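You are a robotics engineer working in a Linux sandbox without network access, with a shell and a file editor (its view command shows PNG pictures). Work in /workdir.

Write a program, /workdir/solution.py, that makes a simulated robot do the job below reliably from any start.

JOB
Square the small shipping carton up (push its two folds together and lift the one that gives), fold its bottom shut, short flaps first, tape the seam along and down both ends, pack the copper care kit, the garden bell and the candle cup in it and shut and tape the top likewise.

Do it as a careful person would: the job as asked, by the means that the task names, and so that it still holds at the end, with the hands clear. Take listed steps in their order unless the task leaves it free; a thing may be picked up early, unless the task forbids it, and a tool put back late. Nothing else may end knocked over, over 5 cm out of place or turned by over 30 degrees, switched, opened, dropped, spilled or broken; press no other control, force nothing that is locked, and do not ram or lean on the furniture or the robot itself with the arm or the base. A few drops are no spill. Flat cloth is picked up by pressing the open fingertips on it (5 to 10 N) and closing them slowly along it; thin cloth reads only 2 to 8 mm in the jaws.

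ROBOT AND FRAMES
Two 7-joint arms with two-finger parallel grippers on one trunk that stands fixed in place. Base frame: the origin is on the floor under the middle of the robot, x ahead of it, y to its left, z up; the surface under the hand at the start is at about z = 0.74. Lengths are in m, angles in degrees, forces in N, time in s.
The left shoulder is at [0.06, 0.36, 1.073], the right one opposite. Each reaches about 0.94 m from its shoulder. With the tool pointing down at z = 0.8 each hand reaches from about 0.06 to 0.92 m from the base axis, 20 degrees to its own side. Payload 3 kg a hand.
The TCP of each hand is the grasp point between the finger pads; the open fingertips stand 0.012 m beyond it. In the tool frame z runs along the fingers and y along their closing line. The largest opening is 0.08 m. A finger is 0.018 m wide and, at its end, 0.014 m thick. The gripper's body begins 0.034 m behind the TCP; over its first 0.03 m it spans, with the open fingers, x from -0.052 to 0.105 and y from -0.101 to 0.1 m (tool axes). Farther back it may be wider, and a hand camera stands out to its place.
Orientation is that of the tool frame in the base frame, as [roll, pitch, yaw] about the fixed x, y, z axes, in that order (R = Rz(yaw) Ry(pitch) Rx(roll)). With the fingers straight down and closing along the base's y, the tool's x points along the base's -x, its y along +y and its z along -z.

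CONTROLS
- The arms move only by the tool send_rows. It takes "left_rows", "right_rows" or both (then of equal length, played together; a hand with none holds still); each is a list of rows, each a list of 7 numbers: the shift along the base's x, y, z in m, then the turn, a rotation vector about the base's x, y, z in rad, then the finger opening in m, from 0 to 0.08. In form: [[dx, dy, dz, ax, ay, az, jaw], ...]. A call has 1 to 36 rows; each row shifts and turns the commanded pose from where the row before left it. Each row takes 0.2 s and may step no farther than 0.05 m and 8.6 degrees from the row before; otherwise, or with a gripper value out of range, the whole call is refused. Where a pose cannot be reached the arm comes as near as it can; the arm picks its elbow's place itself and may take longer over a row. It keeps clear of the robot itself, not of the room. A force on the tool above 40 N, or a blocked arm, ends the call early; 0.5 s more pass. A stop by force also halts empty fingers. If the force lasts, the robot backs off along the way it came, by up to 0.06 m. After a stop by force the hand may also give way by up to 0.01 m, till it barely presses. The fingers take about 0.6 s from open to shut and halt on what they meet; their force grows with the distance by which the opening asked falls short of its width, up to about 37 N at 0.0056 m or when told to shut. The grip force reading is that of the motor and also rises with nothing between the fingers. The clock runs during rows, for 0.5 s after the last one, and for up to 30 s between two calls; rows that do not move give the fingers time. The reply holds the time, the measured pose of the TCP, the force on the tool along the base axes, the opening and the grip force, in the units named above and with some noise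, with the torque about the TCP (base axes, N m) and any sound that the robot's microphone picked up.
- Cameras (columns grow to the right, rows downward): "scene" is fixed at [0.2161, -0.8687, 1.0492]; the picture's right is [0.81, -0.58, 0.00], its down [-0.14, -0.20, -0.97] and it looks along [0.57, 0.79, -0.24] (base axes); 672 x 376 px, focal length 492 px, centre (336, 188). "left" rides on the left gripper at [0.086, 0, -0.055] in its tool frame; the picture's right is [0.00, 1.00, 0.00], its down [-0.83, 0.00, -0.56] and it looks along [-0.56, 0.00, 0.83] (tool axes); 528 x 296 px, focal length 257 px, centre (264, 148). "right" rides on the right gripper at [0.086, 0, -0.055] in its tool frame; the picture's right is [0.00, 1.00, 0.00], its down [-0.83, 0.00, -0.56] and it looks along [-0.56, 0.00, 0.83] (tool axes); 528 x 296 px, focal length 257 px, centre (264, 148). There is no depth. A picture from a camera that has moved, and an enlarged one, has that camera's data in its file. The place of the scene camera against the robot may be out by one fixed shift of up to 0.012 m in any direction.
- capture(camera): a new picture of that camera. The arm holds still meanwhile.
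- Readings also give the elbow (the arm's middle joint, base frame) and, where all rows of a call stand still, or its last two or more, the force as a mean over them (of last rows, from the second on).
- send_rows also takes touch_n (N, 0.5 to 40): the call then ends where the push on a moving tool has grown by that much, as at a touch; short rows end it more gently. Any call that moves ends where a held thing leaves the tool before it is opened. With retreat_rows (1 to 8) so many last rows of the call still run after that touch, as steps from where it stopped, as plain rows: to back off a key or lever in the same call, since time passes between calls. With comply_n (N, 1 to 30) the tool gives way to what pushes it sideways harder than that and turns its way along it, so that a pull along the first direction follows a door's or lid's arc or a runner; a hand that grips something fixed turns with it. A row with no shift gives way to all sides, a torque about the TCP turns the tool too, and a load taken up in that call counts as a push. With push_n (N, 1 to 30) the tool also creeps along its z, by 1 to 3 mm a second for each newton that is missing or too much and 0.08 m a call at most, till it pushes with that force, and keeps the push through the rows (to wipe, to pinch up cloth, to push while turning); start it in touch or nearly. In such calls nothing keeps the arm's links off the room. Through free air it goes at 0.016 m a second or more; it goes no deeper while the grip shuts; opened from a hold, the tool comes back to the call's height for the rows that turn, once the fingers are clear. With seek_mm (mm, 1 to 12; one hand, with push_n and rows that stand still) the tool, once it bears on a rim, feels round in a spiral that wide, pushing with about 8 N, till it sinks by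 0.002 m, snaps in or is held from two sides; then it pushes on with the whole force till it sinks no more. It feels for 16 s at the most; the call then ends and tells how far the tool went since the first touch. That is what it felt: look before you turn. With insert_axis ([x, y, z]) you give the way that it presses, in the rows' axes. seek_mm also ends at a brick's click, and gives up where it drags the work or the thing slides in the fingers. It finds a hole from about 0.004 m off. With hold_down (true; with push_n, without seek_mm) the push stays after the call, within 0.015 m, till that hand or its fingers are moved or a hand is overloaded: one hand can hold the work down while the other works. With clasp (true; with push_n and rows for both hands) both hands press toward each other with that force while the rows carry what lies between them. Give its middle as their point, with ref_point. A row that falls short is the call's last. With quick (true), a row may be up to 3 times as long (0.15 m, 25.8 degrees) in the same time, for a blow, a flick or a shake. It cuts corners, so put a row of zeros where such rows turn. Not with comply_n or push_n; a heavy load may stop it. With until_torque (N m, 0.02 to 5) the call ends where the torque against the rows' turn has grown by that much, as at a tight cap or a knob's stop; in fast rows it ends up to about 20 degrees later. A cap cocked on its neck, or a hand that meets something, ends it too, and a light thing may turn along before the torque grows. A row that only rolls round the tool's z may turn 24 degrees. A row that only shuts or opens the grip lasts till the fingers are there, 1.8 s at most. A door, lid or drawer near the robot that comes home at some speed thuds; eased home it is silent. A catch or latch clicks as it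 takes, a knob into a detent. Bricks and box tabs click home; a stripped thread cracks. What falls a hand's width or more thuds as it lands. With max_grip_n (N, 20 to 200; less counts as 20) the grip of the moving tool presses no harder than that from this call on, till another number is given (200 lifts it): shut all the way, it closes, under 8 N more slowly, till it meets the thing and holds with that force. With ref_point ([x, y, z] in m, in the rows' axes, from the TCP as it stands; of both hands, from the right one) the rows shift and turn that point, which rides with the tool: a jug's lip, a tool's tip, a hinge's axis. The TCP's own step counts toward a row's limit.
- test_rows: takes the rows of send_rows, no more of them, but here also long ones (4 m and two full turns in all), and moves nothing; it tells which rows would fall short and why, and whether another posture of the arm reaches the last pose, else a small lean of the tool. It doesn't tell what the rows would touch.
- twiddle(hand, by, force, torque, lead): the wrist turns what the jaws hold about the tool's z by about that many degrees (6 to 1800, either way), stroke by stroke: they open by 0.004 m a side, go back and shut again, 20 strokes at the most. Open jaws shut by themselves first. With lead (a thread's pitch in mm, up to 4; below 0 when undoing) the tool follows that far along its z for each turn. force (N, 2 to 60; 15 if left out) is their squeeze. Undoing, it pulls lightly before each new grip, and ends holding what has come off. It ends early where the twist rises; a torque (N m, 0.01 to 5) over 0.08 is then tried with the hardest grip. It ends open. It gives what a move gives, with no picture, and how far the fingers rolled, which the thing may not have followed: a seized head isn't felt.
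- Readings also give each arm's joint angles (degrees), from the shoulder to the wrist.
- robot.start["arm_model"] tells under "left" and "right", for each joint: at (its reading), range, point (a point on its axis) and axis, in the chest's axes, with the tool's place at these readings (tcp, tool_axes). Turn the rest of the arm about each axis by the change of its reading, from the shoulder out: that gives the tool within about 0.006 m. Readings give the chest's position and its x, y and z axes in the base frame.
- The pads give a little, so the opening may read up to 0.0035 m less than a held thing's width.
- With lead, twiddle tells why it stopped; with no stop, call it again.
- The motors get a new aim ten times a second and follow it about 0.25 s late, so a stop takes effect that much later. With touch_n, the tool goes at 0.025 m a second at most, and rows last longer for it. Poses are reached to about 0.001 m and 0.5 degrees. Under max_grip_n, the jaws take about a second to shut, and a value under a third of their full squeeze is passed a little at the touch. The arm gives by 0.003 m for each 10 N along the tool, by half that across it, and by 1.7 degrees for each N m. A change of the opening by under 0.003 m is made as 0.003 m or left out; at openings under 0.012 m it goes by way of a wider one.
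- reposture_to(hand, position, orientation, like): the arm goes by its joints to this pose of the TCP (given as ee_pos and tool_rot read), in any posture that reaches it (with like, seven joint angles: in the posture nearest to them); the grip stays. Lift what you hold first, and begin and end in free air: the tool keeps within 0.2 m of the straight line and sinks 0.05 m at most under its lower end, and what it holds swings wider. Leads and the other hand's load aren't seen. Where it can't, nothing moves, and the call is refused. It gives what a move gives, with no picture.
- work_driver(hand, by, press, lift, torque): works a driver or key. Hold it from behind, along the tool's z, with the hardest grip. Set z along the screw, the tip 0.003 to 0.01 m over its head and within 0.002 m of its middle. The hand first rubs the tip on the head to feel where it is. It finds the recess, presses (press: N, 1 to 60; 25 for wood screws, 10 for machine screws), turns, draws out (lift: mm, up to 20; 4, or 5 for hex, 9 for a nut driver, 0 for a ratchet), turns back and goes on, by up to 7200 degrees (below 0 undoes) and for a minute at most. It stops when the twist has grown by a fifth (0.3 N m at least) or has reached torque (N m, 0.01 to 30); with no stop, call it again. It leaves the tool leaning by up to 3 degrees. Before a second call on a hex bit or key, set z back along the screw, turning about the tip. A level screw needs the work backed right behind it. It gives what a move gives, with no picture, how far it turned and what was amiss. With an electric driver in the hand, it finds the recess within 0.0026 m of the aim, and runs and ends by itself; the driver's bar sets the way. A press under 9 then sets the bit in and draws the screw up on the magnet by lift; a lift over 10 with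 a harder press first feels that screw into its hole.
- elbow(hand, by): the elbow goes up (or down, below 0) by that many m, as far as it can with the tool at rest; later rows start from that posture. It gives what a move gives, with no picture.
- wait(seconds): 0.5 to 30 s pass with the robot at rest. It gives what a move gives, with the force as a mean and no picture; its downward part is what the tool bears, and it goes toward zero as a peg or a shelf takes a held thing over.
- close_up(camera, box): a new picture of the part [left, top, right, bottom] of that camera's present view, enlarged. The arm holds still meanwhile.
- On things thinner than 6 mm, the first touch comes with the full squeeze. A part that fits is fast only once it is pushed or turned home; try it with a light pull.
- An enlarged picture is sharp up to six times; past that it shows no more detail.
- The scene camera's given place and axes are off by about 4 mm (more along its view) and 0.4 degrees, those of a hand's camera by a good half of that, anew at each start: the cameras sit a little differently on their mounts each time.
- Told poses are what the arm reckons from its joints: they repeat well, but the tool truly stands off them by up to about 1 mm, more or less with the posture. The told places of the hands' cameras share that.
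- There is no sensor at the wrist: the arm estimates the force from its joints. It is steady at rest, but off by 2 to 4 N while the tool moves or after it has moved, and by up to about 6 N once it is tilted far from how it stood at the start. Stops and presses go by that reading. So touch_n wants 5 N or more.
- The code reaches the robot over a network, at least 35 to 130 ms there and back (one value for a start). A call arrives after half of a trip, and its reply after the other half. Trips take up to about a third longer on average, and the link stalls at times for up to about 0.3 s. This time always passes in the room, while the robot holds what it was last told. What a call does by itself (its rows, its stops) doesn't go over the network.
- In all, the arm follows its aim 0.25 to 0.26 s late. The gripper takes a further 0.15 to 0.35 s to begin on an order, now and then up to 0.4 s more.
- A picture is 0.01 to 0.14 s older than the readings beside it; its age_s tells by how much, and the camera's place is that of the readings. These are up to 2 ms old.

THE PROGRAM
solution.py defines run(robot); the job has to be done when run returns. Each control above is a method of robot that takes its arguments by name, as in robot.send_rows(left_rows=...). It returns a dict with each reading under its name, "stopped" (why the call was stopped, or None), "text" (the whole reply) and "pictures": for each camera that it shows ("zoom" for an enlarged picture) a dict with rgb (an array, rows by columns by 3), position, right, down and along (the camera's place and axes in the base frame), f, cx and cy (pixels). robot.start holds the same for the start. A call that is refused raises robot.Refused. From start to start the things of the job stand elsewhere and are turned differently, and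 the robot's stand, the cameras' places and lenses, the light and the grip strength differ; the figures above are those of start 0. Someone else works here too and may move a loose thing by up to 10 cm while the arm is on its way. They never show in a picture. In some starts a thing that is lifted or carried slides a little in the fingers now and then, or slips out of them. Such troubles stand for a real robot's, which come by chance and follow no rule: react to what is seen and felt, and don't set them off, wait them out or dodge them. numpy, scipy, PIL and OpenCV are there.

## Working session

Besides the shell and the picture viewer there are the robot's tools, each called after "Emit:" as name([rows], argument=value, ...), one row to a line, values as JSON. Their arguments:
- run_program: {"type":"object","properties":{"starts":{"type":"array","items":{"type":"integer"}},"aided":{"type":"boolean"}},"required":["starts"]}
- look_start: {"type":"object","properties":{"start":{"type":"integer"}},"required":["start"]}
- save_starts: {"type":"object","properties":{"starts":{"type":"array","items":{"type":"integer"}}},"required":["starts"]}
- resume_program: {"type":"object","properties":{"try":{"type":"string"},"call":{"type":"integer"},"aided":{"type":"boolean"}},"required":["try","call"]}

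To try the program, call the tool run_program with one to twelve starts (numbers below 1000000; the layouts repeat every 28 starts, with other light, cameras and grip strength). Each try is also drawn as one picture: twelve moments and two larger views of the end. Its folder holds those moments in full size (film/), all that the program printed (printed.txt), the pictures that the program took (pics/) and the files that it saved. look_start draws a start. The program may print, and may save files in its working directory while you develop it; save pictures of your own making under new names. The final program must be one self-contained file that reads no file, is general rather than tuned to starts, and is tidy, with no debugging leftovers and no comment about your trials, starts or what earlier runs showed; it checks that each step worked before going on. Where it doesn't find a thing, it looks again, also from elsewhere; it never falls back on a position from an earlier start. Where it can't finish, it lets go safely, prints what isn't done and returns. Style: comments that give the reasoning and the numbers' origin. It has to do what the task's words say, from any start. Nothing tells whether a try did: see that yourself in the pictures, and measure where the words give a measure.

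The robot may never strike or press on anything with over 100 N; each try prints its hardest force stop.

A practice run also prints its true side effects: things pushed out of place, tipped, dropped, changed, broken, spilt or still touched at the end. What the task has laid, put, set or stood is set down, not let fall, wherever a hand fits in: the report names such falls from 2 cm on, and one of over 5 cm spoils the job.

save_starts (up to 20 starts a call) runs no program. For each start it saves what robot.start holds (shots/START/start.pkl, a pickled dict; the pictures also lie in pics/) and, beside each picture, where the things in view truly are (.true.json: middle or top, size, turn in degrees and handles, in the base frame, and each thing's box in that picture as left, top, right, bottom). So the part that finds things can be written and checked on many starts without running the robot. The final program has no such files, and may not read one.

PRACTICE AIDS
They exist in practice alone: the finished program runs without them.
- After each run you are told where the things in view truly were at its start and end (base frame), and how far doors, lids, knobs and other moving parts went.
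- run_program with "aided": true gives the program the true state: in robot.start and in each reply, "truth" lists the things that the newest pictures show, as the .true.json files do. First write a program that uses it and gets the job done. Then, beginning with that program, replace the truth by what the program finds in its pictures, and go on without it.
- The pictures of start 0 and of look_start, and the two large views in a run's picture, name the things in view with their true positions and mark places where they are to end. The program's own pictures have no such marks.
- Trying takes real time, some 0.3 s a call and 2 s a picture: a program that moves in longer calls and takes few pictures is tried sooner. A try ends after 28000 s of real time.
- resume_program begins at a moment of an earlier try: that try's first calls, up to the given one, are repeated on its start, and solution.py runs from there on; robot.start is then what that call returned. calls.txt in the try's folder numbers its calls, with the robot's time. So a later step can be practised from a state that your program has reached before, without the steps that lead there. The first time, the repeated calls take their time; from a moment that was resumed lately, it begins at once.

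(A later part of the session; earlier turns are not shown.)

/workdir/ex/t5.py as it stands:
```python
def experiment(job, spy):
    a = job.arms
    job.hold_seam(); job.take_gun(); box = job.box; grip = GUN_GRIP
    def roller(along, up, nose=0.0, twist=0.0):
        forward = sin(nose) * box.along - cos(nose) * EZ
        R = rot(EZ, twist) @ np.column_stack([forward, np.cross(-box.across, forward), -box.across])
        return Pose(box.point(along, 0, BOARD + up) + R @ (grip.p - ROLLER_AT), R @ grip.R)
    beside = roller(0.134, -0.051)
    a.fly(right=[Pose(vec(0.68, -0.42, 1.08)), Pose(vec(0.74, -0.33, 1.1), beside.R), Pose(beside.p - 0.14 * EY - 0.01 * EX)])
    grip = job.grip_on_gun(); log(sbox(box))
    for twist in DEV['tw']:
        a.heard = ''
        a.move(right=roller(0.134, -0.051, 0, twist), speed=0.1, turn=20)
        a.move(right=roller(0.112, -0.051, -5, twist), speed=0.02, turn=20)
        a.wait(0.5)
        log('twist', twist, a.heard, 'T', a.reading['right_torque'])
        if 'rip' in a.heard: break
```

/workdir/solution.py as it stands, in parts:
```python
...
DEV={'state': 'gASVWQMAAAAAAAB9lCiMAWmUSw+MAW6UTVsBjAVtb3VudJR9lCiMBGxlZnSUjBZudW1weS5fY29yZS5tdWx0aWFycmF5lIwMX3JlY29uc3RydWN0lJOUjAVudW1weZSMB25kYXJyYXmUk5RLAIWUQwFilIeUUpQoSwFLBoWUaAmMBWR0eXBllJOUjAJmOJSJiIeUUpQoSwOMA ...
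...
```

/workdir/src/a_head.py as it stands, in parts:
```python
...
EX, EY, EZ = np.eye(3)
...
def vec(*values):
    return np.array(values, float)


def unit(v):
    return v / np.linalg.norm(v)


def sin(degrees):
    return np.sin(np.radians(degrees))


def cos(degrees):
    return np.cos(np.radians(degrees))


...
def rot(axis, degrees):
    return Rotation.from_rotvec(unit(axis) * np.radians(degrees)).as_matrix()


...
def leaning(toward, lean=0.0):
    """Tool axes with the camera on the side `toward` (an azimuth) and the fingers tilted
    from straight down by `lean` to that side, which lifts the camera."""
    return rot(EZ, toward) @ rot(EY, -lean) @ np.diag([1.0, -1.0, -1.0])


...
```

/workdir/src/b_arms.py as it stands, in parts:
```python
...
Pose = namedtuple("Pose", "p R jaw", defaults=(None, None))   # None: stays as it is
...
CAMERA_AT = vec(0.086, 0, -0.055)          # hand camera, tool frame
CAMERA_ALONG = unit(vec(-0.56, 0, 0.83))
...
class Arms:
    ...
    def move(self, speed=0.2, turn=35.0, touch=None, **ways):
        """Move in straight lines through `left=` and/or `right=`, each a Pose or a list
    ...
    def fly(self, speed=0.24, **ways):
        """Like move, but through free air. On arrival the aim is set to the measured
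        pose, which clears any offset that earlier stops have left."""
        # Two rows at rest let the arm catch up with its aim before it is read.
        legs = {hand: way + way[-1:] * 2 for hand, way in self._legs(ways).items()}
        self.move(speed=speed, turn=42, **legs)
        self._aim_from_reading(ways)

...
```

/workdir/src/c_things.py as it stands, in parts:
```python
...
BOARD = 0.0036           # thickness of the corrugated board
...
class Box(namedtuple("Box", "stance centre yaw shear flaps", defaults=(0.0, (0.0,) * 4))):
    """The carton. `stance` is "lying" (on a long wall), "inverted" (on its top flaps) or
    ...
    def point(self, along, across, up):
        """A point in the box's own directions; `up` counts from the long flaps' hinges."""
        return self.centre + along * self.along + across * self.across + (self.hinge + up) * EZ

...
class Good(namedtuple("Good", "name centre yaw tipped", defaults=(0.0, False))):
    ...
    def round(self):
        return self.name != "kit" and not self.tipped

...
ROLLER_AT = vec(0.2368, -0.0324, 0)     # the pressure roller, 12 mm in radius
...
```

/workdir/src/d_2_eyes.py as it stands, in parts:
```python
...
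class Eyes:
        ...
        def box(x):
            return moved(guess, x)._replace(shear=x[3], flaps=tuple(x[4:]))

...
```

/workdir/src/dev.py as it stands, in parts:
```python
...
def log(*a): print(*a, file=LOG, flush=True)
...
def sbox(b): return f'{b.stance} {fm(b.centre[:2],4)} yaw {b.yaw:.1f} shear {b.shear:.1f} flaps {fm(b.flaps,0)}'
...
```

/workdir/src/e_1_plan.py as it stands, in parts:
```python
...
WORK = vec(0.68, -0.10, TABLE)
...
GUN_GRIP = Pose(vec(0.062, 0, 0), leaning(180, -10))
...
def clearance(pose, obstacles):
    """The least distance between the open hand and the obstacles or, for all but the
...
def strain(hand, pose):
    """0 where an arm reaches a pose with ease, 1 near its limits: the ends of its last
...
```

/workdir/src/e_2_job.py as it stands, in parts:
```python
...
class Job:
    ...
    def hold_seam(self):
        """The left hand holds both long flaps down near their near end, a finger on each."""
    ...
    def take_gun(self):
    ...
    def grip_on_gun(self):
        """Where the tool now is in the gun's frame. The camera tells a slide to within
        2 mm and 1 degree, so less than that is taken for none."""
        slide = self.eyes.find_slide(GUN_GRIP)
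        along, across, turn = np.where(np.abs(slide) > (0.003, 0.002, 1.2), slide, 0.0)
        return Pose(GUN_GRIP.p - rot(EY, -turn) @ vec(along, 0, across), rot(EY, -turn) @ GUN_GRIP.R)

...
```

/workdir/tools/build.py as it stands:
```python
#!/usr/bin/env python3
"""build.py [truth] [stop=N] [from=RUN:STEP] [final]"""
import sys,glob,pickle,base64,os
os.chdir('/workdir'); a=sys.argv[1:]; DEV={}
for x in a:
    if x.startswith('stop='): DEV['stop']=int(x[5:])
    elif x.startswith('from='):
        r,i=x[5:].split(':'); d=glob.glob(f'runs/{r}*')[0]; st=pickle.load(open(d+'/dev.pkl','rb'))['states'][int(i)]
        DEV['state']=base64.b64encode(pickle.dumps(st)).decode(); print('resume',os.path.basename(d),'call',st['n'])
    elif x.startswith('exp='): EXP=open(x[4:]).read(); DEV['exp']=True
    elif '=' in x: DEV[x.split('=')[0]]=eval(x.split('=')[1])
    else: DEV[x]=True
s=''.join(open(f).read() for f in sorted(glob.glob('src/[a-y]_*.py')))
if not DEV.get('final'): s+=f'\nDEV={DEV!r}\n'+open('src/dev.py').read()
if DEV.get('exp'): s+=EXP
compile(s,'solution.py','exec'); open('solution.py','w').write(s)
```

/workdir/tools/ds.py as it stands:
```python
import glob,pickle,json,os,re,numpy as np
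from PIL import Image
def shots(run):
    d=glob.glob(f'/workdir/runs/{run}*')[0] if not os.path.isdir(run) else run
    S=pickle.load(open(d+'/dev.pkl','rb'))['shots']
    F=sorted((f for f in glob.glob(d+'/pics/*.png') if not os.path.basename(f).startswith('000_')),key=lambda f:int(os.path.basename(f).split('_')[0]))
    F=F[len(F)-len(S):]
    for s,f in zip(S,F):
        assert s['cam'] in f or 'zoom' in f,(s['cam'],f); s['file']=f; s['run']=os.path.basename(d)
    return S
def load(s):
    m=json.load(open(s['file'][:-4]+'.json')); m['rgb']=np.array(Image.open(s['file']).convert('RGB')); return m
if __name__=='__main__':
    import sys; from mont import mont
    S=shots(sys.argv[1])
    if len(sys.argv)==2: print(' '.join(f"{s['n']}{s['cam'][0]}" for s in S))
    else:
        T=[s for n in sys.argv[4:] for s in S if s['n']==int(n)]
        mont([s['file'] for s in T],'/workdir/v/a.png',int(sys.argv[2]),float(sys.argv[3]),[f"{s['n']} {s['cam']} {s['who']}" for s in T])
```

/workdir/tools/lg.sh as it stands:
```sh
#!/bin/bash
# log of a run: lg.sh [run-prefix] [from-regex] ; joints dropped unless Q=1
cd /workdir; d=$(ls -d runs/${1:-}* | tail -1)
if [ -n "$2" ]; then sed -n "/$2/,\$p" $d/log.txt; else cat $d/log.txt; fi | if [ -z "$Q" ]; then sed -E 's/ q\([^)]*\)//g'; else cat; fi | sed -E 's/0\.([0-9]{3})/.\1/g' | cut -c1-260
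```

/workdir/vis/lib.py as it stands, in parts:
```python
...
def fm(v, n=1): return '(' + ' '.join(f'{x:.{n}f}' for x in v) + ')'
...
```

```bash
cd /workdir && python3 - <<'E'
s=open('ex/t5.py').read()
s=s.replace("""        a.move(right=roller(0.134, -0.051, 0, twist), speed=0.1, turn=20)
        a.move(right=roller(0.112, -0.051, -5, twist), speed=0.02, turn=20)
""","""        try:
            a.move(right=roller(0.134, -0.051, 0, 0), speed=0.1, turn=20)
            a.move(right=roller(0.134, -0.051, 0, twist), speed=0.1, turn=20)
            a.move(right=roller(0.112, -0.051, -5, twist), speed=0.02, turn=20)
        except Trouble as e: log('T', e); continue
""")
open('ex/t5.py','w').write(s)
E
python3 tools/build.py from=071_start15:15 exp=ex/t5.py 'tw=[8,6,4,3,2,1,0,-1,-2]' T
```

```text
resume 071_start15 call 347
```

Emit:
resume_program(try="071_start15", call=347)

```text
start 15: the program ran to its end; ended at 655 s after 24 calls; force stops 0; side effects: ship carton back top is still touched; ship carton front top is still touched; ship gun is still touched; picture: runs/075_start15/film.png
truly, at the start (base frame, m): small shipping carton middle [0.716, -0.172, 0.742], turned -113.0 degrees; copper care kit middle [0.702, 0.065, 0.756], turned -130.0 degrees; small shipping carton inside top [0.671, -0.153, 0.818], turned -113.0 degrees; garden bell middle [0.879, -0.043, 0.765], turned 36.0 degrees; candle cup middle [0.664, 0.196, 0.759], turned -12.0 degrees; small shipping carton back bottom flap middle [0.571, -0.273, 0.751], turned to 0.0 degrees (shut 90.0, open 0.0); small shipping carton right bottom flap middle [0.561, -0.307, 0.744], turned to -0.0 degrees (shut 90.0, open 0.0); small shipping carton back wall middle [0.658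, -0.31, 0.751], turned to 178.0 degrees (shut 90.0, open 0.0); small shipping carton back top flap middle [0.744, -0.347, 0.751], turned to 0.0 degrees (shut 90.0, open 0.0); small shipping carton front bottom flap middle [0.63, -0.135, 0.742], turned to 0.0 degrees (shut 90.0, open 0.0); small shipping carton left bottom flap middle [0.647, -0.105, 0.748], turned to 0.0 degrees (shut 90.0, open 0.0); small shipping carton left wall middle [0.73, -0.14, 0.748], turned to 2.0 degrees (shut 90.0, open 0.0); small shipping carton front top flap middle [0.803, -0.209, 0.742], turned to 0.0 degrees (shut 90.0, open 0.0); small shipping carton left top flap middle [0.813, -0.175, 0.748], turned to 0.0 degrees (shut 90.0, open 0.0)
truly, at the end (base frame, m): small shipping carton middle [0.675, -0.024, 0.797], turned 1.0 degrees; small shipping carton left top flap middle [0.606, -0.1, 0.846], turned to 94.1 degrees (shut 90.0, open 0.0); red tape gun middle [0.856, -0.096, 0.945], turned -99.0 degrees; small shipping carton left wall middle [0.568, -0.102, 0.797], turned to 87.4 degrees (shut 90.0, open 0.0); small shipping carton front top flap middle [0.676, -0.062, 0.853], turned to 90.4 degrees (shut 90.0, open 0.0); small shipping carton back top flap middle [0.683, -0.139, 0.853], turned to 90.4 degrees (shut 90.0, open 0.0); small shipping carton back wall middle [0.684, -0.178, 0.797], turned to 92.6 degrees (shut 90.0, open 0.0); small shipping carton right top flap middle [0.753, -0.101, 0.845], turned to 95.6 degrees (shut 90.0, open 0.0); small shipping carton right wall middle [0.791, -0.099, 0.797], turned to 87.4 degrees (shut 90.0, open 0.0); carton leaflet middle [1.045, -0.335, 0.873], turned -80.0 degrees; wrapping tissue pack middle [1.08, 0.12, 0.757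], turned -86.0 degrees
truly, parts that move: small shipping carton back bottom flap turns from 90 (shut) to 0 (open) degrees: 0 at the start, 0 to 0 on the way, 0 at the end; small shipping carton right bottom flap turns from 90 (shut) to 0 (open) degrees: -0 at the start, -0 to 89.9 on the way, 89.8 at the end; small shipping carton back wall turns from 90 (shut) to 0 (open) degrees: 178 at the start, 92.6 to 178 on the way, 92.6 at the end; small shipping carton back top flap turns from 90 (shut) to 0 (open) degrees: 0 at the start, 0 to 90.4 on the way, 90.4 at the end; small shipping carton front bottom flap turns from 90 (shut) to 0 (open) degrees: 0 at the start, 0 to 90.2 on the way, 90.1 at the end; small shipping carton left bottom flap turns from 90 (shut) to 0 (open) degrees: 0 at the start, 0 to 0 on the way, 0 at the end; small shipping carton left wall turns from 90 (shut) to 0 (open) degrees: 2 at the start, 2 to 87.4 on the way, 87.4 at the end; small shipping carton front top flap turns from 90 (shut) to 0 (open) degrees: 0 at the start, 0 to 90.4 on the way, 90.4 at the end
ok 15 calls 371
```

```bash
cd /workdir && tools/lg.sh | tail -n +17 | grep -v ' L p' | cut -c1-150
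```

```text
upright (.6781 -.1007) yaw 0.7 shear -2.8 flaps (101 98 90 90)
366 [650]  R p(.845 -.099 .981) F(-3 1 -0) T(-0.47 0.21 -0.28) g21.8/32 
367 [651]  R p(.845 -.096 .980) F(-3 2 -1) T(-0.19 0.16 -0.54) g21.8/32 right hand out of reach, approached as far as the arm can: row 2 (row 2: the a
T a pose was out of reach
368 [652]  R p(.845 -.099 .981) F(-4 1 -1) T(-0.19 0.14 -0.33) g21.8/32 
369 [653]  R p(.844 -.097 .981) F(-3 2 -2) T(-0.12 0.22 -0.45) g21.8/32 
370 [654]  R p(.839 -.096 .978) F(4 4 -3) T(-0.02 -0.98 -0.42) g22.6/32 heard: rip
twist 6 heard: rip T [0.0, -0.98, -0.42]
```

```bash
cd /workdir && cat > ex/t5.py <<'E'
def experiment(job, spy):
    a = job.arms
    job.hold_seam(); job.take_gun(); box = job.box; grip = GUN_GRIP
    def roller(along, up, nose=0.0, tilt=0.0, across=0.0):
        forward = sin(nose) * box.along - cos(nose) * EZ
        R = np.column_stack([forward, np.cross(-box.across, forward), -box.across]) @ rot(EY, tilt)
        return Pose(box.point(along, across, BOARD + up) + R @ (grip.p - ROLLER_AT), R @ grip.R)
    beside = roller(0.134, -0.051)
    a.fly(right=[Pose(vec(0.68, -0.42, 1.08)), Pose(vec(0.74, -0.33, 1.1), beside.R), Pose(beside.p - 0.14 * EY - 0.01 * EX)])
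    grip = job.grip_on_gun(); log(sbox(box))
    for tilt, across in DEV['tw']:
        a.heard = ''
        try:
            a.move(right=roller(0.134, -0.051, 0, tilt, across/1000), speed=0.1, turn=20)
            a.move(right=roller(0.112, -0.051, -5, tilt, across/1000), speed=0.02, turn=20)
        except Trouble as e: log('T', e); continue
        log('tilt', tilt, across, a.heard)
        if 'rip' in a.heard: break
        a.move(right=roller(0.134, -0.051, 0, tilt, across/1000), speed=0.1, turn=20)
E
python3 tools/build.py from=071_start15:15 exp=ex/t5.py 'tw=[(-9,-27),(-7,-21),(-5,-15),(-4,-12),(-3,-9),(-2,-6),(-1,-3),(0,0)]' T
```

```text
resume 071_start15 call 347
```

Emit:
resume_program(try="071_start15", call=347)

```text
start 15: the program ran to its end; ended at 659 s after 29 calls; force stops 0; side effects: ship carton back top is still touched; ship carton front top is still touched; ship gun is still touched; picture: runs/076_start15/film.png
truly, at the start (base frame, m): small shipping carton middle [0.716, -0.172, 0.742], turned -113.0 degrees; copper care kit middle [0.702, 0.065, 0.756], turned -130.0 degrees; small shipping carton inside top [0.671, -0.153, 0.818], turned -113.0 degrees; garden bell middle [0.879, -0.043, 0.765], turned 36.0 degrees; candle cup middle [0.664, 0.196, 0.759], turned -12.0 degrees; small shipping carton back bottom flap middle [0.571, -0.273, 0.751], turned to 0.0 degrees (shut 90.0, open 0.0); small shipping carton right bottom flap middle [0.561, -0.307, 0.744], turned to -0.0 degrees (shut 90.0, open 0.0); small shipping carton back wall middle [0.658, -0.31, 0.751], turned to 178.0 degrees (shut 90.0, open 0.0); small shipping carton back top flap middle [0.744, -0.347, 0.751], turned to 0.0 degrees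 (shut 90.0, open 0.0); small shipping carton front bottom flap middle [0.63, -0.135, 0.742], turned to 0.0 degrees (shut 90.0, open 0.0); small shipping carton left bottom flap middle [0.647, -0.105, 0.748], turned to 0.0 degrees (shut 90.0, open 0.0); small shipping carton left wall middle [0.73, -0.14, 0.748], turned to 2.0 degrees (shut 90.0, open 0.0); small shipping carton front top flap middle [0.803, -0.209, 0.742], turned to 0.0 degrees (shut 90.0, open 0.0); small shipping carton left top flap middle [0.813, -0.175, 0.748], turned to 0.0 degrees (shut 90.0, open 0.0)
truly, at the end (base frame, m): small shipping carton middle [0.675, -0.024, 0.797], turned 1.0 degrees; small shipping carton left top flap middle [0.606, -0.1, 0.846], turned to 94.1 degrees (shut 90.0, open 0.0); red tape gun middle [0.857, -0.102, 0.942], turned -96.0 degrees; small shipping carton left wall middle [0.568, -0.102, 0.797], turned to 87.4 degrees (shut 90.0, open 0.0); small shipping carton front top flap middle [0.676, -0.062, 0.853], turned to 90.4 degrees (shut 90.0, open 0.0); small shipping carton back top flap middle [0.683, -0.139, 0.853], turned to 90.4 degrees (shut 90.0, open 0.0); small shipping carton back wall middle [0.683, -0.177, 0.797], turned to 92.6 degrees (shut 90.0, open 0.0); small shipping carton right top flap middle [0.753, -0.101, 0.845], turned to 95.6 degrees (shut 90.0, open 0.0); small shipping carton right wall middle [0.791, -0.099, 0.797], turned to 87.4 degrees (shut 90.0, open 0.0); carton leaflet middle [1.045, -0.335, 0.873], turned -80.0 degrees; wrapping tissue pack middle [1.08, 0.12, 0.757], turned -86.0 degrees
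truly, parts that move: small shipping carton back bottom flap turns from 90 (shut) to 0 (open) degrees: 0 at the start, 0 to 0 on the way, 0 at the end; small shipping carton right bottom flap turns from 90 (shut) to 0 (open) degrees: -0 at the start, -0 to 89.9 on the way, 89.8 at the end; small shipping carton back wall turns from 90 (shut) to 0 (open) degrees: 178 at the start, 92.6 to 178 on the way, 92.6 at the end; small shipping carton back top flap turns from 90 (shut) to 0 (open) degrees: 0 at the start, 0 to 90.4 on the way, 90.4 at the end; small shipping carton front bottom flap turns from 90 (shut) to 0 (open) degrees: 0 at the start, 0 to 90.2 on the way, 90.1 at the end; small shipping carton left bottom flap turns from 90 (shut) to 0 (open) degrees: 0 at the start, 0 to 0 on the way, 0 at the end; small shipping carton left wall turns from 90 (shut) to 0 (open) degrees: 2 at the start, 2 to 87.4 on the way, 87.4 at the end; small shipping carton front top flap turns from 90 (shut) to 0 (open) degrees: 0 at the start, 0 to 90.4 on the way, 90.4 at the end
ok 15 calls 376
```

```bash
cd /workdir && tools/lg.sh | tail -n +17 | grep -v ' L p' | cut -c1-150
```

```text
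upright (.6781 -.1007) yaw 0.7 shear -2.8 flaps (101 98 90 90)
366 [650]  R p(.845 -.100 .979) F(-3 1 -1) T(-0.25 0.09 -0.25) g21.8/32 
367 [651]  R p(.840 -.099 .976) F(2 2 -2) T(0.08 -0.85 -0.17) g22.6/32 
tilt -9 -27 
368 [652]  R p(.845 -.099 .979) F(-3 1 -2) T(-0.06 0.07 -0.49) g21.8/32 
369 [653]  R p(.845 -.099 .980) F(-3 2 -3) T(-0.02 0.17 -0.42) g21.8/32 
370 [654]  R p(.840 -.099 .976) F(3 4 -2) T(0.04 -0.82 0.03) g22.9/32 
tilt -7 -21 
371 [655]  R p(.846 -.099 .979) F(-3 4 -3) T(-0.08 0.19 -0.43) g21.8/32 
372 [655]  R p(.845 -.099 .981) F(-2 4 -4) T(0.07 0.10 -0.32) g21.8/32 
373 [656]  R p(.840 -.100 .978) F(4 3 -4) T(0.14 -0.87 0.00) g22.6/32 
tilt -5 -15 
374 [657]  R p(.845 -.099 .980) F(0 3 -4) T(-0.11 0.20 -0.12) g21.8/31 
375 [658]  R p(.845 -.099 .981) F(1 2 -3) T(0.02 0.28 -0.09) g21.8/32 
376 [659]  R p(.840 -.100 .978) F(5 5 -2) T(0.00 -0.70 0.04) g22.9/32 heard: rip
tilt -4 -12 heard: rip
```

```bash
cd /workdir && cat > vis/t18.py <<'E'
exec(open('/workdir/vis/lib.py').read())
res=[]
for toward in range(-90,1,15):
  for lean in (10,20,30,40):
    for al in np.arange(0.08,0.2,0.01):
      for ac in np.arange(-0.16,0.01,0.02):
        for up in (0.04,0.06,0.08,0.1):
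          ok=True; q=9
          for st in ('inverted','upright'):
            b=Box(st,WORK+vec(0.012,0.015,0),0.0)
            P=Pose(b.point(al,ac,up),leaning(toward,lean))
            if strain('right',P)>0.9: ok=False;break
            cam=P.p+P.R@CAMERA_AT
            axes=np.array([P.R[:,1],P.R@unit(vec(-0.83,0,-0.56)),P.R@CAMERA_ALONG])
            pts=np.array([b.point(0.1136,y,z) for y in (-0.02,0.02) for z in (0,-0.04)]+[b.point(0.05,0,0)])
            l=(pts-cam)@axes.T; px=257*l[:,:2]/l[:,2:]
            if abs(px[:,1]).max()>140 or (abs(px[:,0])>60)[px[:,1]>60].any(): ok=False;break
            d=cam-b.point(0.1136,0,-0.02); q=min(q,d[0]/(d@d)*257*0.04)
            if clearance(P,[])<0.02 : ok=False;break
          if ok: res.append((round(q,1),toward,lean,round(al,2),round(ac,2),up,round(strain('right',P),2),fm(cam,3)))
for r in sorted(res)[::-1][:25]: print(r)
E
python3 vis/t18.py
```

```text
(9, 0, 30, np.float64(0.12), np.float64(-0.0), 0.1, 0.0, '(0.859 -0.085 1.044)')
(9, 0, 30, np.float64(0.12), np.float64(-0.02), 0.1, 0.0, '(0.859 -0.105 1.044)')
(9, 0, 30, np.float64(0.12), np.float64(-0.04), 0.1, 0.0, '(0.859 -0.125 1.044)')
(9, 0, 30, np.float64(0.11), np.float64(-0.0), 0.1, 0.0, '(0.849 -0.085 1.044)')
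(9, 0, 30, np.float64(0.11), np.float64(-0.0), 0.08, 0.0, '(0.849 -0.085 1.024)')
(9, 0, 30, np.float64(0.11), np.float64(-0.02), 0.1, 0.0, '(0.849 -0.105 1.044)')
(9, 0, 30, np.float64(0.11), np.float64(-0.02), 0.08, 0.0, '(0.849 -0.105 1.024)')
(9, 0, 30, np.float64(0.11), np.float64(-0.04), 0.1, 0.0, '(0.849 -0.125 1.044)')
(9, 0, 30, np.float64(0.11), np.float64(-0.04), 0.08, 0.0, '(0.849 -0.125 1.024)')
(9, 0, 30, np.float64(0.1), np.float64(-0.0), 0.08, 0.0, '(0.839 -0.085 1.024)')
(9, 0, 30, np.float64(0.1), np.float64(-0.02), 0.08, 0.0, '(0.839 -0.105 1.024)')
(9, 0, 20, np.float64(0.15), np.float64(-0.02), 0.1, np.float64(0.61), '(0.904 -0.105 1.034)')
(9, 0, 20, np.float64(0.14), np.float64(-0.0), 0.1, np.float64(0.57), '(0.894 -0.085 1.034)')
(9, 0, 20, np.float64(0.14), np.float64(-0.02), 0.1, np.float64(0.44), '(0.894 -0.105 1.034)')
(9, 0, 20, np.float64(0.14), np.float64(-0.04), 0.1, np.float64(0.33), '(0.894 -0.125 1.034)')
(9, 0, 20, np.float64(0.13), np.float64(-0.0), 0.1, np.float64(0.4), '(0.884 -0.085 1.034)')
(9, 0, 20, np.float64(0.13), np.float64(-0.0), 0.08, np.float64(0.38), '(0.884 -0.085 1.014)')
(9, 0, 20, np.float64(0.13), np.float64(-0.02), 0.1, np.float64(0.27), '(0.884 -0.105 1.034)')
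(9, 0, 20, np.float64(0.13), np.float64(-0.02), 0.08, np.float64(0.25), '(0.884 -0.105 1.014)')
(9, 0, 20, np.float64(0.13), np.float64(-0.04), 0.1, np.float64(0.15), '(0.884 -0.125 1.034)')
(9, 0, 20, np.float64(0.13), np.float64(-0.04), 0.08, np.float64(0.13), '(0.884 -0.125 1.014)')
(9, 0, 20, np.float64(0.12), np.float64(-0.0), 0.1, np.float64(0.23), '(0.874 -0.085 1.034)')
(9, 0, 20, np.float64(0.12), np.float64(-0.0), 0.08, np.float64(0.21), '(0.874 -0.085 1.014)')
(9, 0, 20, np.float64(0.12), np.float64(-0.02), 0.1, np.float64(0.1), '(0.874 -0.105 1.034)')
(9, 0, 20, np.float64(0.12), np.float64(-0.02), 0.08, np.float64(0.08), '(0.874 -0.105 1.014)')
```

```bash
cd /workdir && for r in 071_start18 071_start23 071_start19; do tools/lg.sh $r | grep -A2 -m1 'push_folds' | cut -c1-250;  tools/lg.sh $r | grep 'push_folds' | sed -n 2,6p | cut -c1-250; echo; done
```

```text
77 [124] push_folds:1354<square_up:1335 L p(.670 .016 .831) F(1 -1 -1) g49.6 R p(.696 -.403 .832) F(-2 0 -0) g50.0 
   > has_moved False
80 [126] push_folds:1358<square_up:1335 L p(.669 .010 .753) F(2 1 1) g49.6 R p(.696 -.396 .760) F(-1 -0 2) g50.0 stopped in row 5 (left hand): the force on the tool passed its limit at 40 N (the readings are from after the stop); the commanded pose i
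80 [126] push_folds:1358<square_up:1335 L p(.669 .010 .753) F(2 1 1) g49.6 R p(.696 -.396 .760) F(-1 -0 2) g50.0 stopped in row 5 (left hand): the force on the tool passed its limit at 40 N (the readings are from after the stop); the commanded pose i
92 [148] push_folds:1354<square_up:1335 L p(.669 .016 .831) F(2 0 0) g49.6 R p(.696 -.403 .832) F(0 -1 1) g50.0 
95 [149] push_folds:1358<square_up:1335 L p(.670 .011 .753) F(2 -0 1) g49.6 R p(.695 -.397 .761) F(-0 -2 0) g50.0 
96 [151] push_folds:1359<square_up:1335 L p(.673 .000 .753) F(-0 14 4) g49.8 R p(.696 -.388 .761) F(0 -13 1) g50.0 
97 [154] push_folds:1360<square_up:1335 L p(.671 .007 .753) F(-0 6 4) g49.8 R p(.694 -.372 .831) F(0 -8 1) g50.0 

64 [106] push_folds:1354<square_up:1335 L p(.679 .113 .831) F(1 -0 1) g49.9 R p(.683 -.307 .831) F(-1 -2 1) g49.9 
   > has_moved False
67 [108] push_folds:1358<square_up:1335 L p(.679 .107 .753) F(1 -0 0) g49.9 R p(.683 -.301 .761) F(-1 -2 3) g49.9 stopped in row 5 (left hand): the force on the tool passed its limit at 40 N (the readings are from after the stop); the commanded pose 
67 [108] push_folds:1358<square_up:1335 L p(.679 .107 .753) F(1 -0 0) g49.9 R p(.683 -.301 .761) F(-1 -2 3) g49.9 stopped in row 5 (left hand): the force on the tool passed its limit at 40 N (the readings are from after the stop); the commanded pose 
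79 [131] push_folds:1354<square_up:1335 L p(.680 .112 .832) F(0 -0 -1) g49.9 R p(.683 -.307 .832) F(-2 0 3) g49.9 
82 [133] push_folds:1358<square_up:1335 L p(.679 .106 .753) F(1 0 -0) g49.9 R p(.683 -.302 .762) F(0 -1 4) g49.9 
83 [134] push_folds:1359<square_up:1335 L p(.680 .096 .753) F(-2 15 3) g49.9 R p(.684 -.292 .762) F(-1 -16 3) g50.2 
84 [137] push_folds:1360<square_up:1335 L p(.680 .104 .753) F(-1 6 2) g49.9 R p(.684 -.277 .831) F(-1 -8 3) g50.2 

61 [97] push_folds:1354<square_up:1335 L p(.677 .080 .831) F(0 -1 -1) g49.9 R p(.682 -.340 .832) F(2 2 1) g49.9 
   > has_moved False
64 [99] push_folds:1358<square_up:1335 L p(.677 .074 .753) F(0 -1 1) g49.9 R p(.683 -.334 .762) F(-0 2 2) g49.9 
64 [99] push_folds:1358<square_up:1335 L p(.677 .074 .753) F(0 -1 1) g49.9 R p(.683 -.334 .762) F(-0 2 2) g49.9 
65 [101] push_folds:1359<square_up:1335 L p(.679 .065 .753) F(-0 13 2) g50.2 R p(.683 -.324 .761) F(3 -13 2) g49.9 
66 [104] push_folds:1360<square_up:1335 L p(.677 .072 .753) F(0 6 1) g50.2 R p(.683 -.308 .830) F(1 -4 3) g49.9 
67 [105] push_folds:1365<square_up:1335 L p(.677 .068 .757) F(-1 5 -2) g49.9 
68 [108] push_folds:1366<square_up:1335 R p(.681 -.158 .898) F(2 -2 7) g50.2 
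```

```bash
cd /workdir && for r in 16 24 27; do echo "#### $r"; tools/lg.sh 071_start$r | grep -E 'find_table|find_good|find_flat|find_gun|!!|set_down|stopped|reach' | cut -c1-170 | awk '!s[substr($0,1,40)]++' | head -34; done
```

```text
#### 16
   > find_table (np.float64(.504), np.float64(.2979999999999998))
   > find_flat lying (.7112 -.3337) yaw 73.4 shear -88.0 flaps (0 0 0 0) err (-0.1 1.4) -0.6
   > find_gun (.6346 -.6900) 9.9 met 0.89 err (-0.3 -1.0 0.0) -0.1
   > find_good kit (.6040 .0857) 14  met 1.00 err (-1.0 -4.3) 0.1 tilt 0
   > find_good bell (.6516 -.0590) -0  met 1.00 err (-0.4 -6.0) -0.0 tilt 0
   > find_good cup (.7301 .1971) 0  met 0.96 err (0.1 -2.9) 0.0 tilt 0
   > find_good kit (.6041 .0858) 14  met 1.00 err (-0.9 -4.2) 0.2 tilt 0
   > find_good bell (.6527 -.0530) 0  met 0.94 err (0.7 -0.0) 0.0 tilt 0
19 [23] set_down:1229<park:1247 L p(.620 .212 .789) F(-1 0 1) g41.4 
20 [24] set_down:1230<park:1247 L p(.619 .211 .765) F(-0 -0 1) g41.4 
21 [26] set_down:1231<park:1247 L p(.619 .212 .765) F(-1 -0 2) g79.5 
   > find_good kit (.6043 .0856) 14  met 1.00 err (-0.7 -4.4) 0.1 tilt 0
   > find_good bell (.6191 .2087) -0  met 0.97 err (0.1 -2.3) -0.0 tilt 0
   > find_good cup (.7306 .1971) 0  met 1.00 err (0.6 -2.9) 0.0 tilt 0
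   > find_good kit (.6032 .0880) 14  met 0.82 err (-1.8 -2.0) 0.0 tilt 0
34 [55] set_down:1229<park:1247 R p(.600 .080 .789) F(1 0 -2) g49.8 
35 [57] set_down:1230<park:1247 R p(.600 .080 .765) F(1 1 -1) g49.8 
36 [58] set_down:1231<park:1247 R p(.600 .080 .765) F(1 0 0) g79.8 
   > find_good kit (.5995 .0783) 90  met 1.00 err (-0.5 -3.7) 0.0 tilt 0
   > find_good bell (.6185 .2087) 0  met 0.98 err (-0.5 -2.3) 0.0 tilt 0
   > find_good cup (.7300 .1971) -0  met 0.96 err (0.0 -2.9) -0.0 tilt 0
   > find_good kit (.5986 .0816) 90  met 0.99 err (-1.4 -0.4) -0.1 tilt 0
50 [81] set_down:1229<park:1247 R p(.599 .080 .790) F(-0 -1 -2) g49.8 
51 [83] set_down:1230<park:1247 R p(.600 .080 .765) F(0 -1 -1) g49.8 
52 [85] set_down:1231<park:1247 R p(.600 .080 .765) F(0 -1 -1) g79.7 
53 [86] rest:1073<park:1249 R p(.600 .080 .894) F(-1 0 -2) g79.7 right hand out of reach, approached as far as the arm can: row 4 (row 4: the arm would meet the other arm
!! recover <run_path>.Trouble: a pose was out of reach
54 [87] back_off:1060<recover:1034 R p(.600 .080 .894) F(-1 0 -2) g79.7 right hand out of reach, approached as far as the arm can: row 2 (row 2: the arm would meet the ot
55 [88] back_off:1060<recover:1034 R p(.600 .080 .894) F(-1 0 -1) g79.7 right hand out of reach, approached as far as the arm can: row 2 (row 2: the arm would meet the ot
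59 [94] rest:1073<recover:1034 R p(.600 .079 .902) F(-0 -1 -1) g79.7 right hand out of reach, approached as far as the arm can: row 1 (row 1: the arm would meet the other
60 [95] rest:1073<recover:1034 R p(.600 .079 .902) F(-0 -1 -1) g79.7 right hand out of reach, approached as far as the arm can: row 1 (row 1: the arm would meet the other
   > find_flat TROUBLE the flat carton is not in sight met 0.99
63 [96] look_at_box:1114 L p(.536 .072 1.201) F(-0 -1 0) g79.5 R p(.600 .079 .902) F(-0 -1 -1) g79.7 right hand out of reach, approached as far as the arm can: row 1 (row
64 [97] back_off:1060<recover:1034 R p(.600 .079 .902) F(-0 -0 -1) g79.7 right hand out of reach, approached as far as the arm can: row 2 (row 2: the arm would meet the o
#### 24
   > find_table (np.float64(0.55), np.float64(.3979999999999999))
   > find_flat lying (.7344 -.2027) yaw 90.0 shear -88.0 flaps (0 0 0 0) err (-5.6 -2.7) -0.0
   > find_gun (.6826 -.5888) 10.3 met 0.90 err (-2.5 0.6 0.0) 0.3
   > find_good kit (.6959 .2577) -42  met 0.98 err (-5.1 -2.3) -0.0 tilt 0
   > find_good bell (.7300 .1280) 0  met 0.95 err (-5.0 -2.0) 0.0 tilt 0
   > find_good cup (.8504 .1627) 0  met 1.00 err (-5.6 -2.3) 0.0 tilt 0
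   > find_good kit (.6960 .2580) -42  met 0.98 err (-5.0 -2.0) 0.1 tilt 0
   > find_good bell (.7301 .1281) 0  met 0.97 err (-4.9 -1.9) 0.0 tilt 0
   > find_good cup (.8507 .1627) 0  met 0.96 err (-5.3 -2.3) 0.0 tilt 0
   > find_good bell (.7336 .1253) 0  met 1.00 err (-1.4 -4.7) 0.0 tilt 0
19 [22] set_down:1229<park:1247 L p(.785 .331 .789) F(-1 -0 -1) g41.4 
20 [24] set_down:1230<park:1247 L p(.785 .331 .765) F(-0 0 -1) g41.4 
21 [25] set_down:1231<park:1247 L p(.785 .331 .765) F(-1 -0 0) g80.1 
   > find_good kit (.6959 .2578) -42  met 0.96 err (-5.1 -2.2) 0.0 tilt 0
   > find_good bell (.7813 .3338) 0  met 1.00 err (-4.7 -2.2) 0.0 tilt 0
   > find_good cup (.8506 .1628) -0  met 0.96 err (-5.4 -2.2) -0.0 tilt 0
   > find_good cup (.8590 .1638) -0  met 0.96 err (3.0 -1.2) -0.0 tilt 0
33 [49] set_down:1229<park:1247 L p(.621 .178 .798) F(1 -2 0) g47.4 left hand out of reach, approached as far as the arm can: row 4 (row 4: joint 6 at its end (1 is at th
!! recover <run_path>.Trouble: a pose was out of reach
37 [60] set_down:1229<put_back:1051 L p(.860 .165 .788) F(1 -1 -0) g47.4 
38 [62] set_down:1230<put_back:1051 L p(.860 .164 .765) F(1 -2 3) g47.4 
39 [63] set_down:1231<put_back:1051 L p(.860 .164 .764) F(2 -2 1) g79.5 
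   > find_flat lying (.7368 -.1992) yaw 90.5 shear -88.0 flaps (0 0 0 0) err (-3.2 0.8) 0.5
   > find_good kit (.6961 .2577) -42  met 0.96 err (-4.9 -2.3) 0.0 tilt 0
   > find_good bell (.7813 .3337) 0  met 1.00 err (-4.7 -2.3) 0.0 tilt 0
   > find_good cup (.8510 .1635) -0  met 0.96 err (-5.0 -2.5) -0.0 tilt 0
   > find_good cup (.8589 .1647) -0  met 0.96 err (2.9 -1.3) -0.0 tilt 0
!! recover <run_path>.Trouble: the cup is not between the fingers
   > find_flat lying (.7369 -.1994) yaw 90.5 shear -88.0 flaps (0 0 0 0) err (-3.1 0.6) 0.5
   > find_good kit (.6958 .2576) -42  met 0.98 err (-5.2 -2.4) 0.0 tilt 0
   > find_good bell (.7811 .3338) 0  met 1.00 err (-4.9 -2.2) 0.0 tilt 0
   > find_good cup (.9124 .0942) 0  met 1.00 err (-5.6 -2.8) 0.0 tilt 0
!! recover <run_path>.Trouble: there is no way to move the goods aside
   > find_flat lying (.7366 -.1994) yaw 90.5 shear -88.0 flaps (0 0 0 0) err (-3.4 0.6) 0.5
#### 27
   > find_table (np.float64(.558), np.float64(.3999999999999999))
   > find_flat lying (.6859 -.2085) yaw 105.5 shear -88.0 flaps (0 0 0 0) err (-1.8 -1.4) -0.5
   > find_gun (.6911 -.5369) 10.2 met 0.92 err (-1.9 -0.8 0.0) 0.2
   > find_good kit (.6749 .1429) 146  met 0.79 err (1.9 -0.1) 1.4 tilt 0
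   > find_good bell (.8201 .0664) 0  met 1.00 err (2.1 -0.6) 0.0 tilt 0
   > find_good cup (.8975 .2053) -0  met 1.00 err (2.5 0.3) -0.0 tilt 0
   > find_good kit (.6748 .1429) -33  met 0.81 err (1.8 -0.1) 1.6 tilt 0
   > find_good bell (.8200 .0664) 0  met 1.00 err (2.0 -0.6) 0.0 tilt 0
   > find_good cup (.8972 .2051) -0  met 0.96 err (2.2 0.1) -0.0 tilt 0
   > find_good bell (.8160 .0680) -0  met 0.99 err (-2.0 1.0) -0.0 tilt 0
19 [27] set_down:1229<park:1247 L p(.778 .247 .789) F(-1 1 -1) g42.5 
20 [28] set_down:1230<park:1247 L p(.778 .248 .764) F(-2 0 -1) g42.5 
21 [30] set_down:1231<park:1247 L p(.778 .248 .764) F(-2 0 -0) g79.7 
   > find_good kit (.6746 .1432) 145  met 0.96 err (1.6 0.2) -0.1 tilt 0
   > find_good bell (.7815 .2463) -0  met 1.00 err (1.5 -0.7) -0.0 tilt 0
   > find_good cup (.8962 .2052) -0  met 0.96 err (1.2 0.2) -0.0 tilt 0
   > find_good cup (.8932 .2055) 0  met 0.92 err (-1.8 0.5) 0.0 tilt 0
!! recover <run_path>.Trouble: the cup is not between the fingers
   > find_flat lying (.6863 -.2091) yaw 105.6 shear -88.0 flaps (0 0 0 0) err (-1.3 -2.0) -0.4
   > find_good kit (.6747 .1429) -33  met 0.77 err (1.7 -0.1) 1.6 tilt 0
   > find_good bell (.7821 .2465) -0  met 1.00 err (2.1 -0.5) -0.0 tilt 0
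   > find_good cup (.9432 .2240) -0  met 0.96 err (1.2 0.0) -0.0 tilt 0
   > find_good kit (.6734 .1419) -35  met 1.00 err (0.4 -1.1) -0.3 tilt 0
49 [81] set_down:1229<park:1247 L p(.598 .266 .789) F(-0 0 -1) g49.9 
50 [82] set_down:1230<park:1247 L p(.598 .266 .765) F(-1 0 -1) g49.9 
51 [84] set_down:1231<park:1247 L p(.598 .266 .765) F(-1 0 -0) g79.7 
   > find_good kit (.6000 .2676) 90  met 0.96 err (2.0 -0.4) -0.2 tilt 0
   > find_good bell (.7817 .2466) -0  met 1.00 err (1.7 -0.4) -0.0 tilt 0
   > find_good cup (.9428 .2242) 0  met 1.00 err (0.8 0.2) 0.0 tilt 0
!! recover <run_path>.Trouble: there is no way to move the goods aside
   > find_good kit (.6009 .2680) -90  met 0.98 err (2.9 0.0) -0.3 tilt 0
   > find_good bell (.7822 .2467) -0  met 0.97 err (2.2 -0.3) -0.0 tilt 0
   > find_good cup (.9441 .2248) -0  met 1.00 err (2.1 0.8) -0.0 tilt 0
   > find_flat lying (.6864 -.2090) yaw 105.7 shear -88.0 flaps (0 0 0 0) err (-1.3 -1.9) -0.3
```

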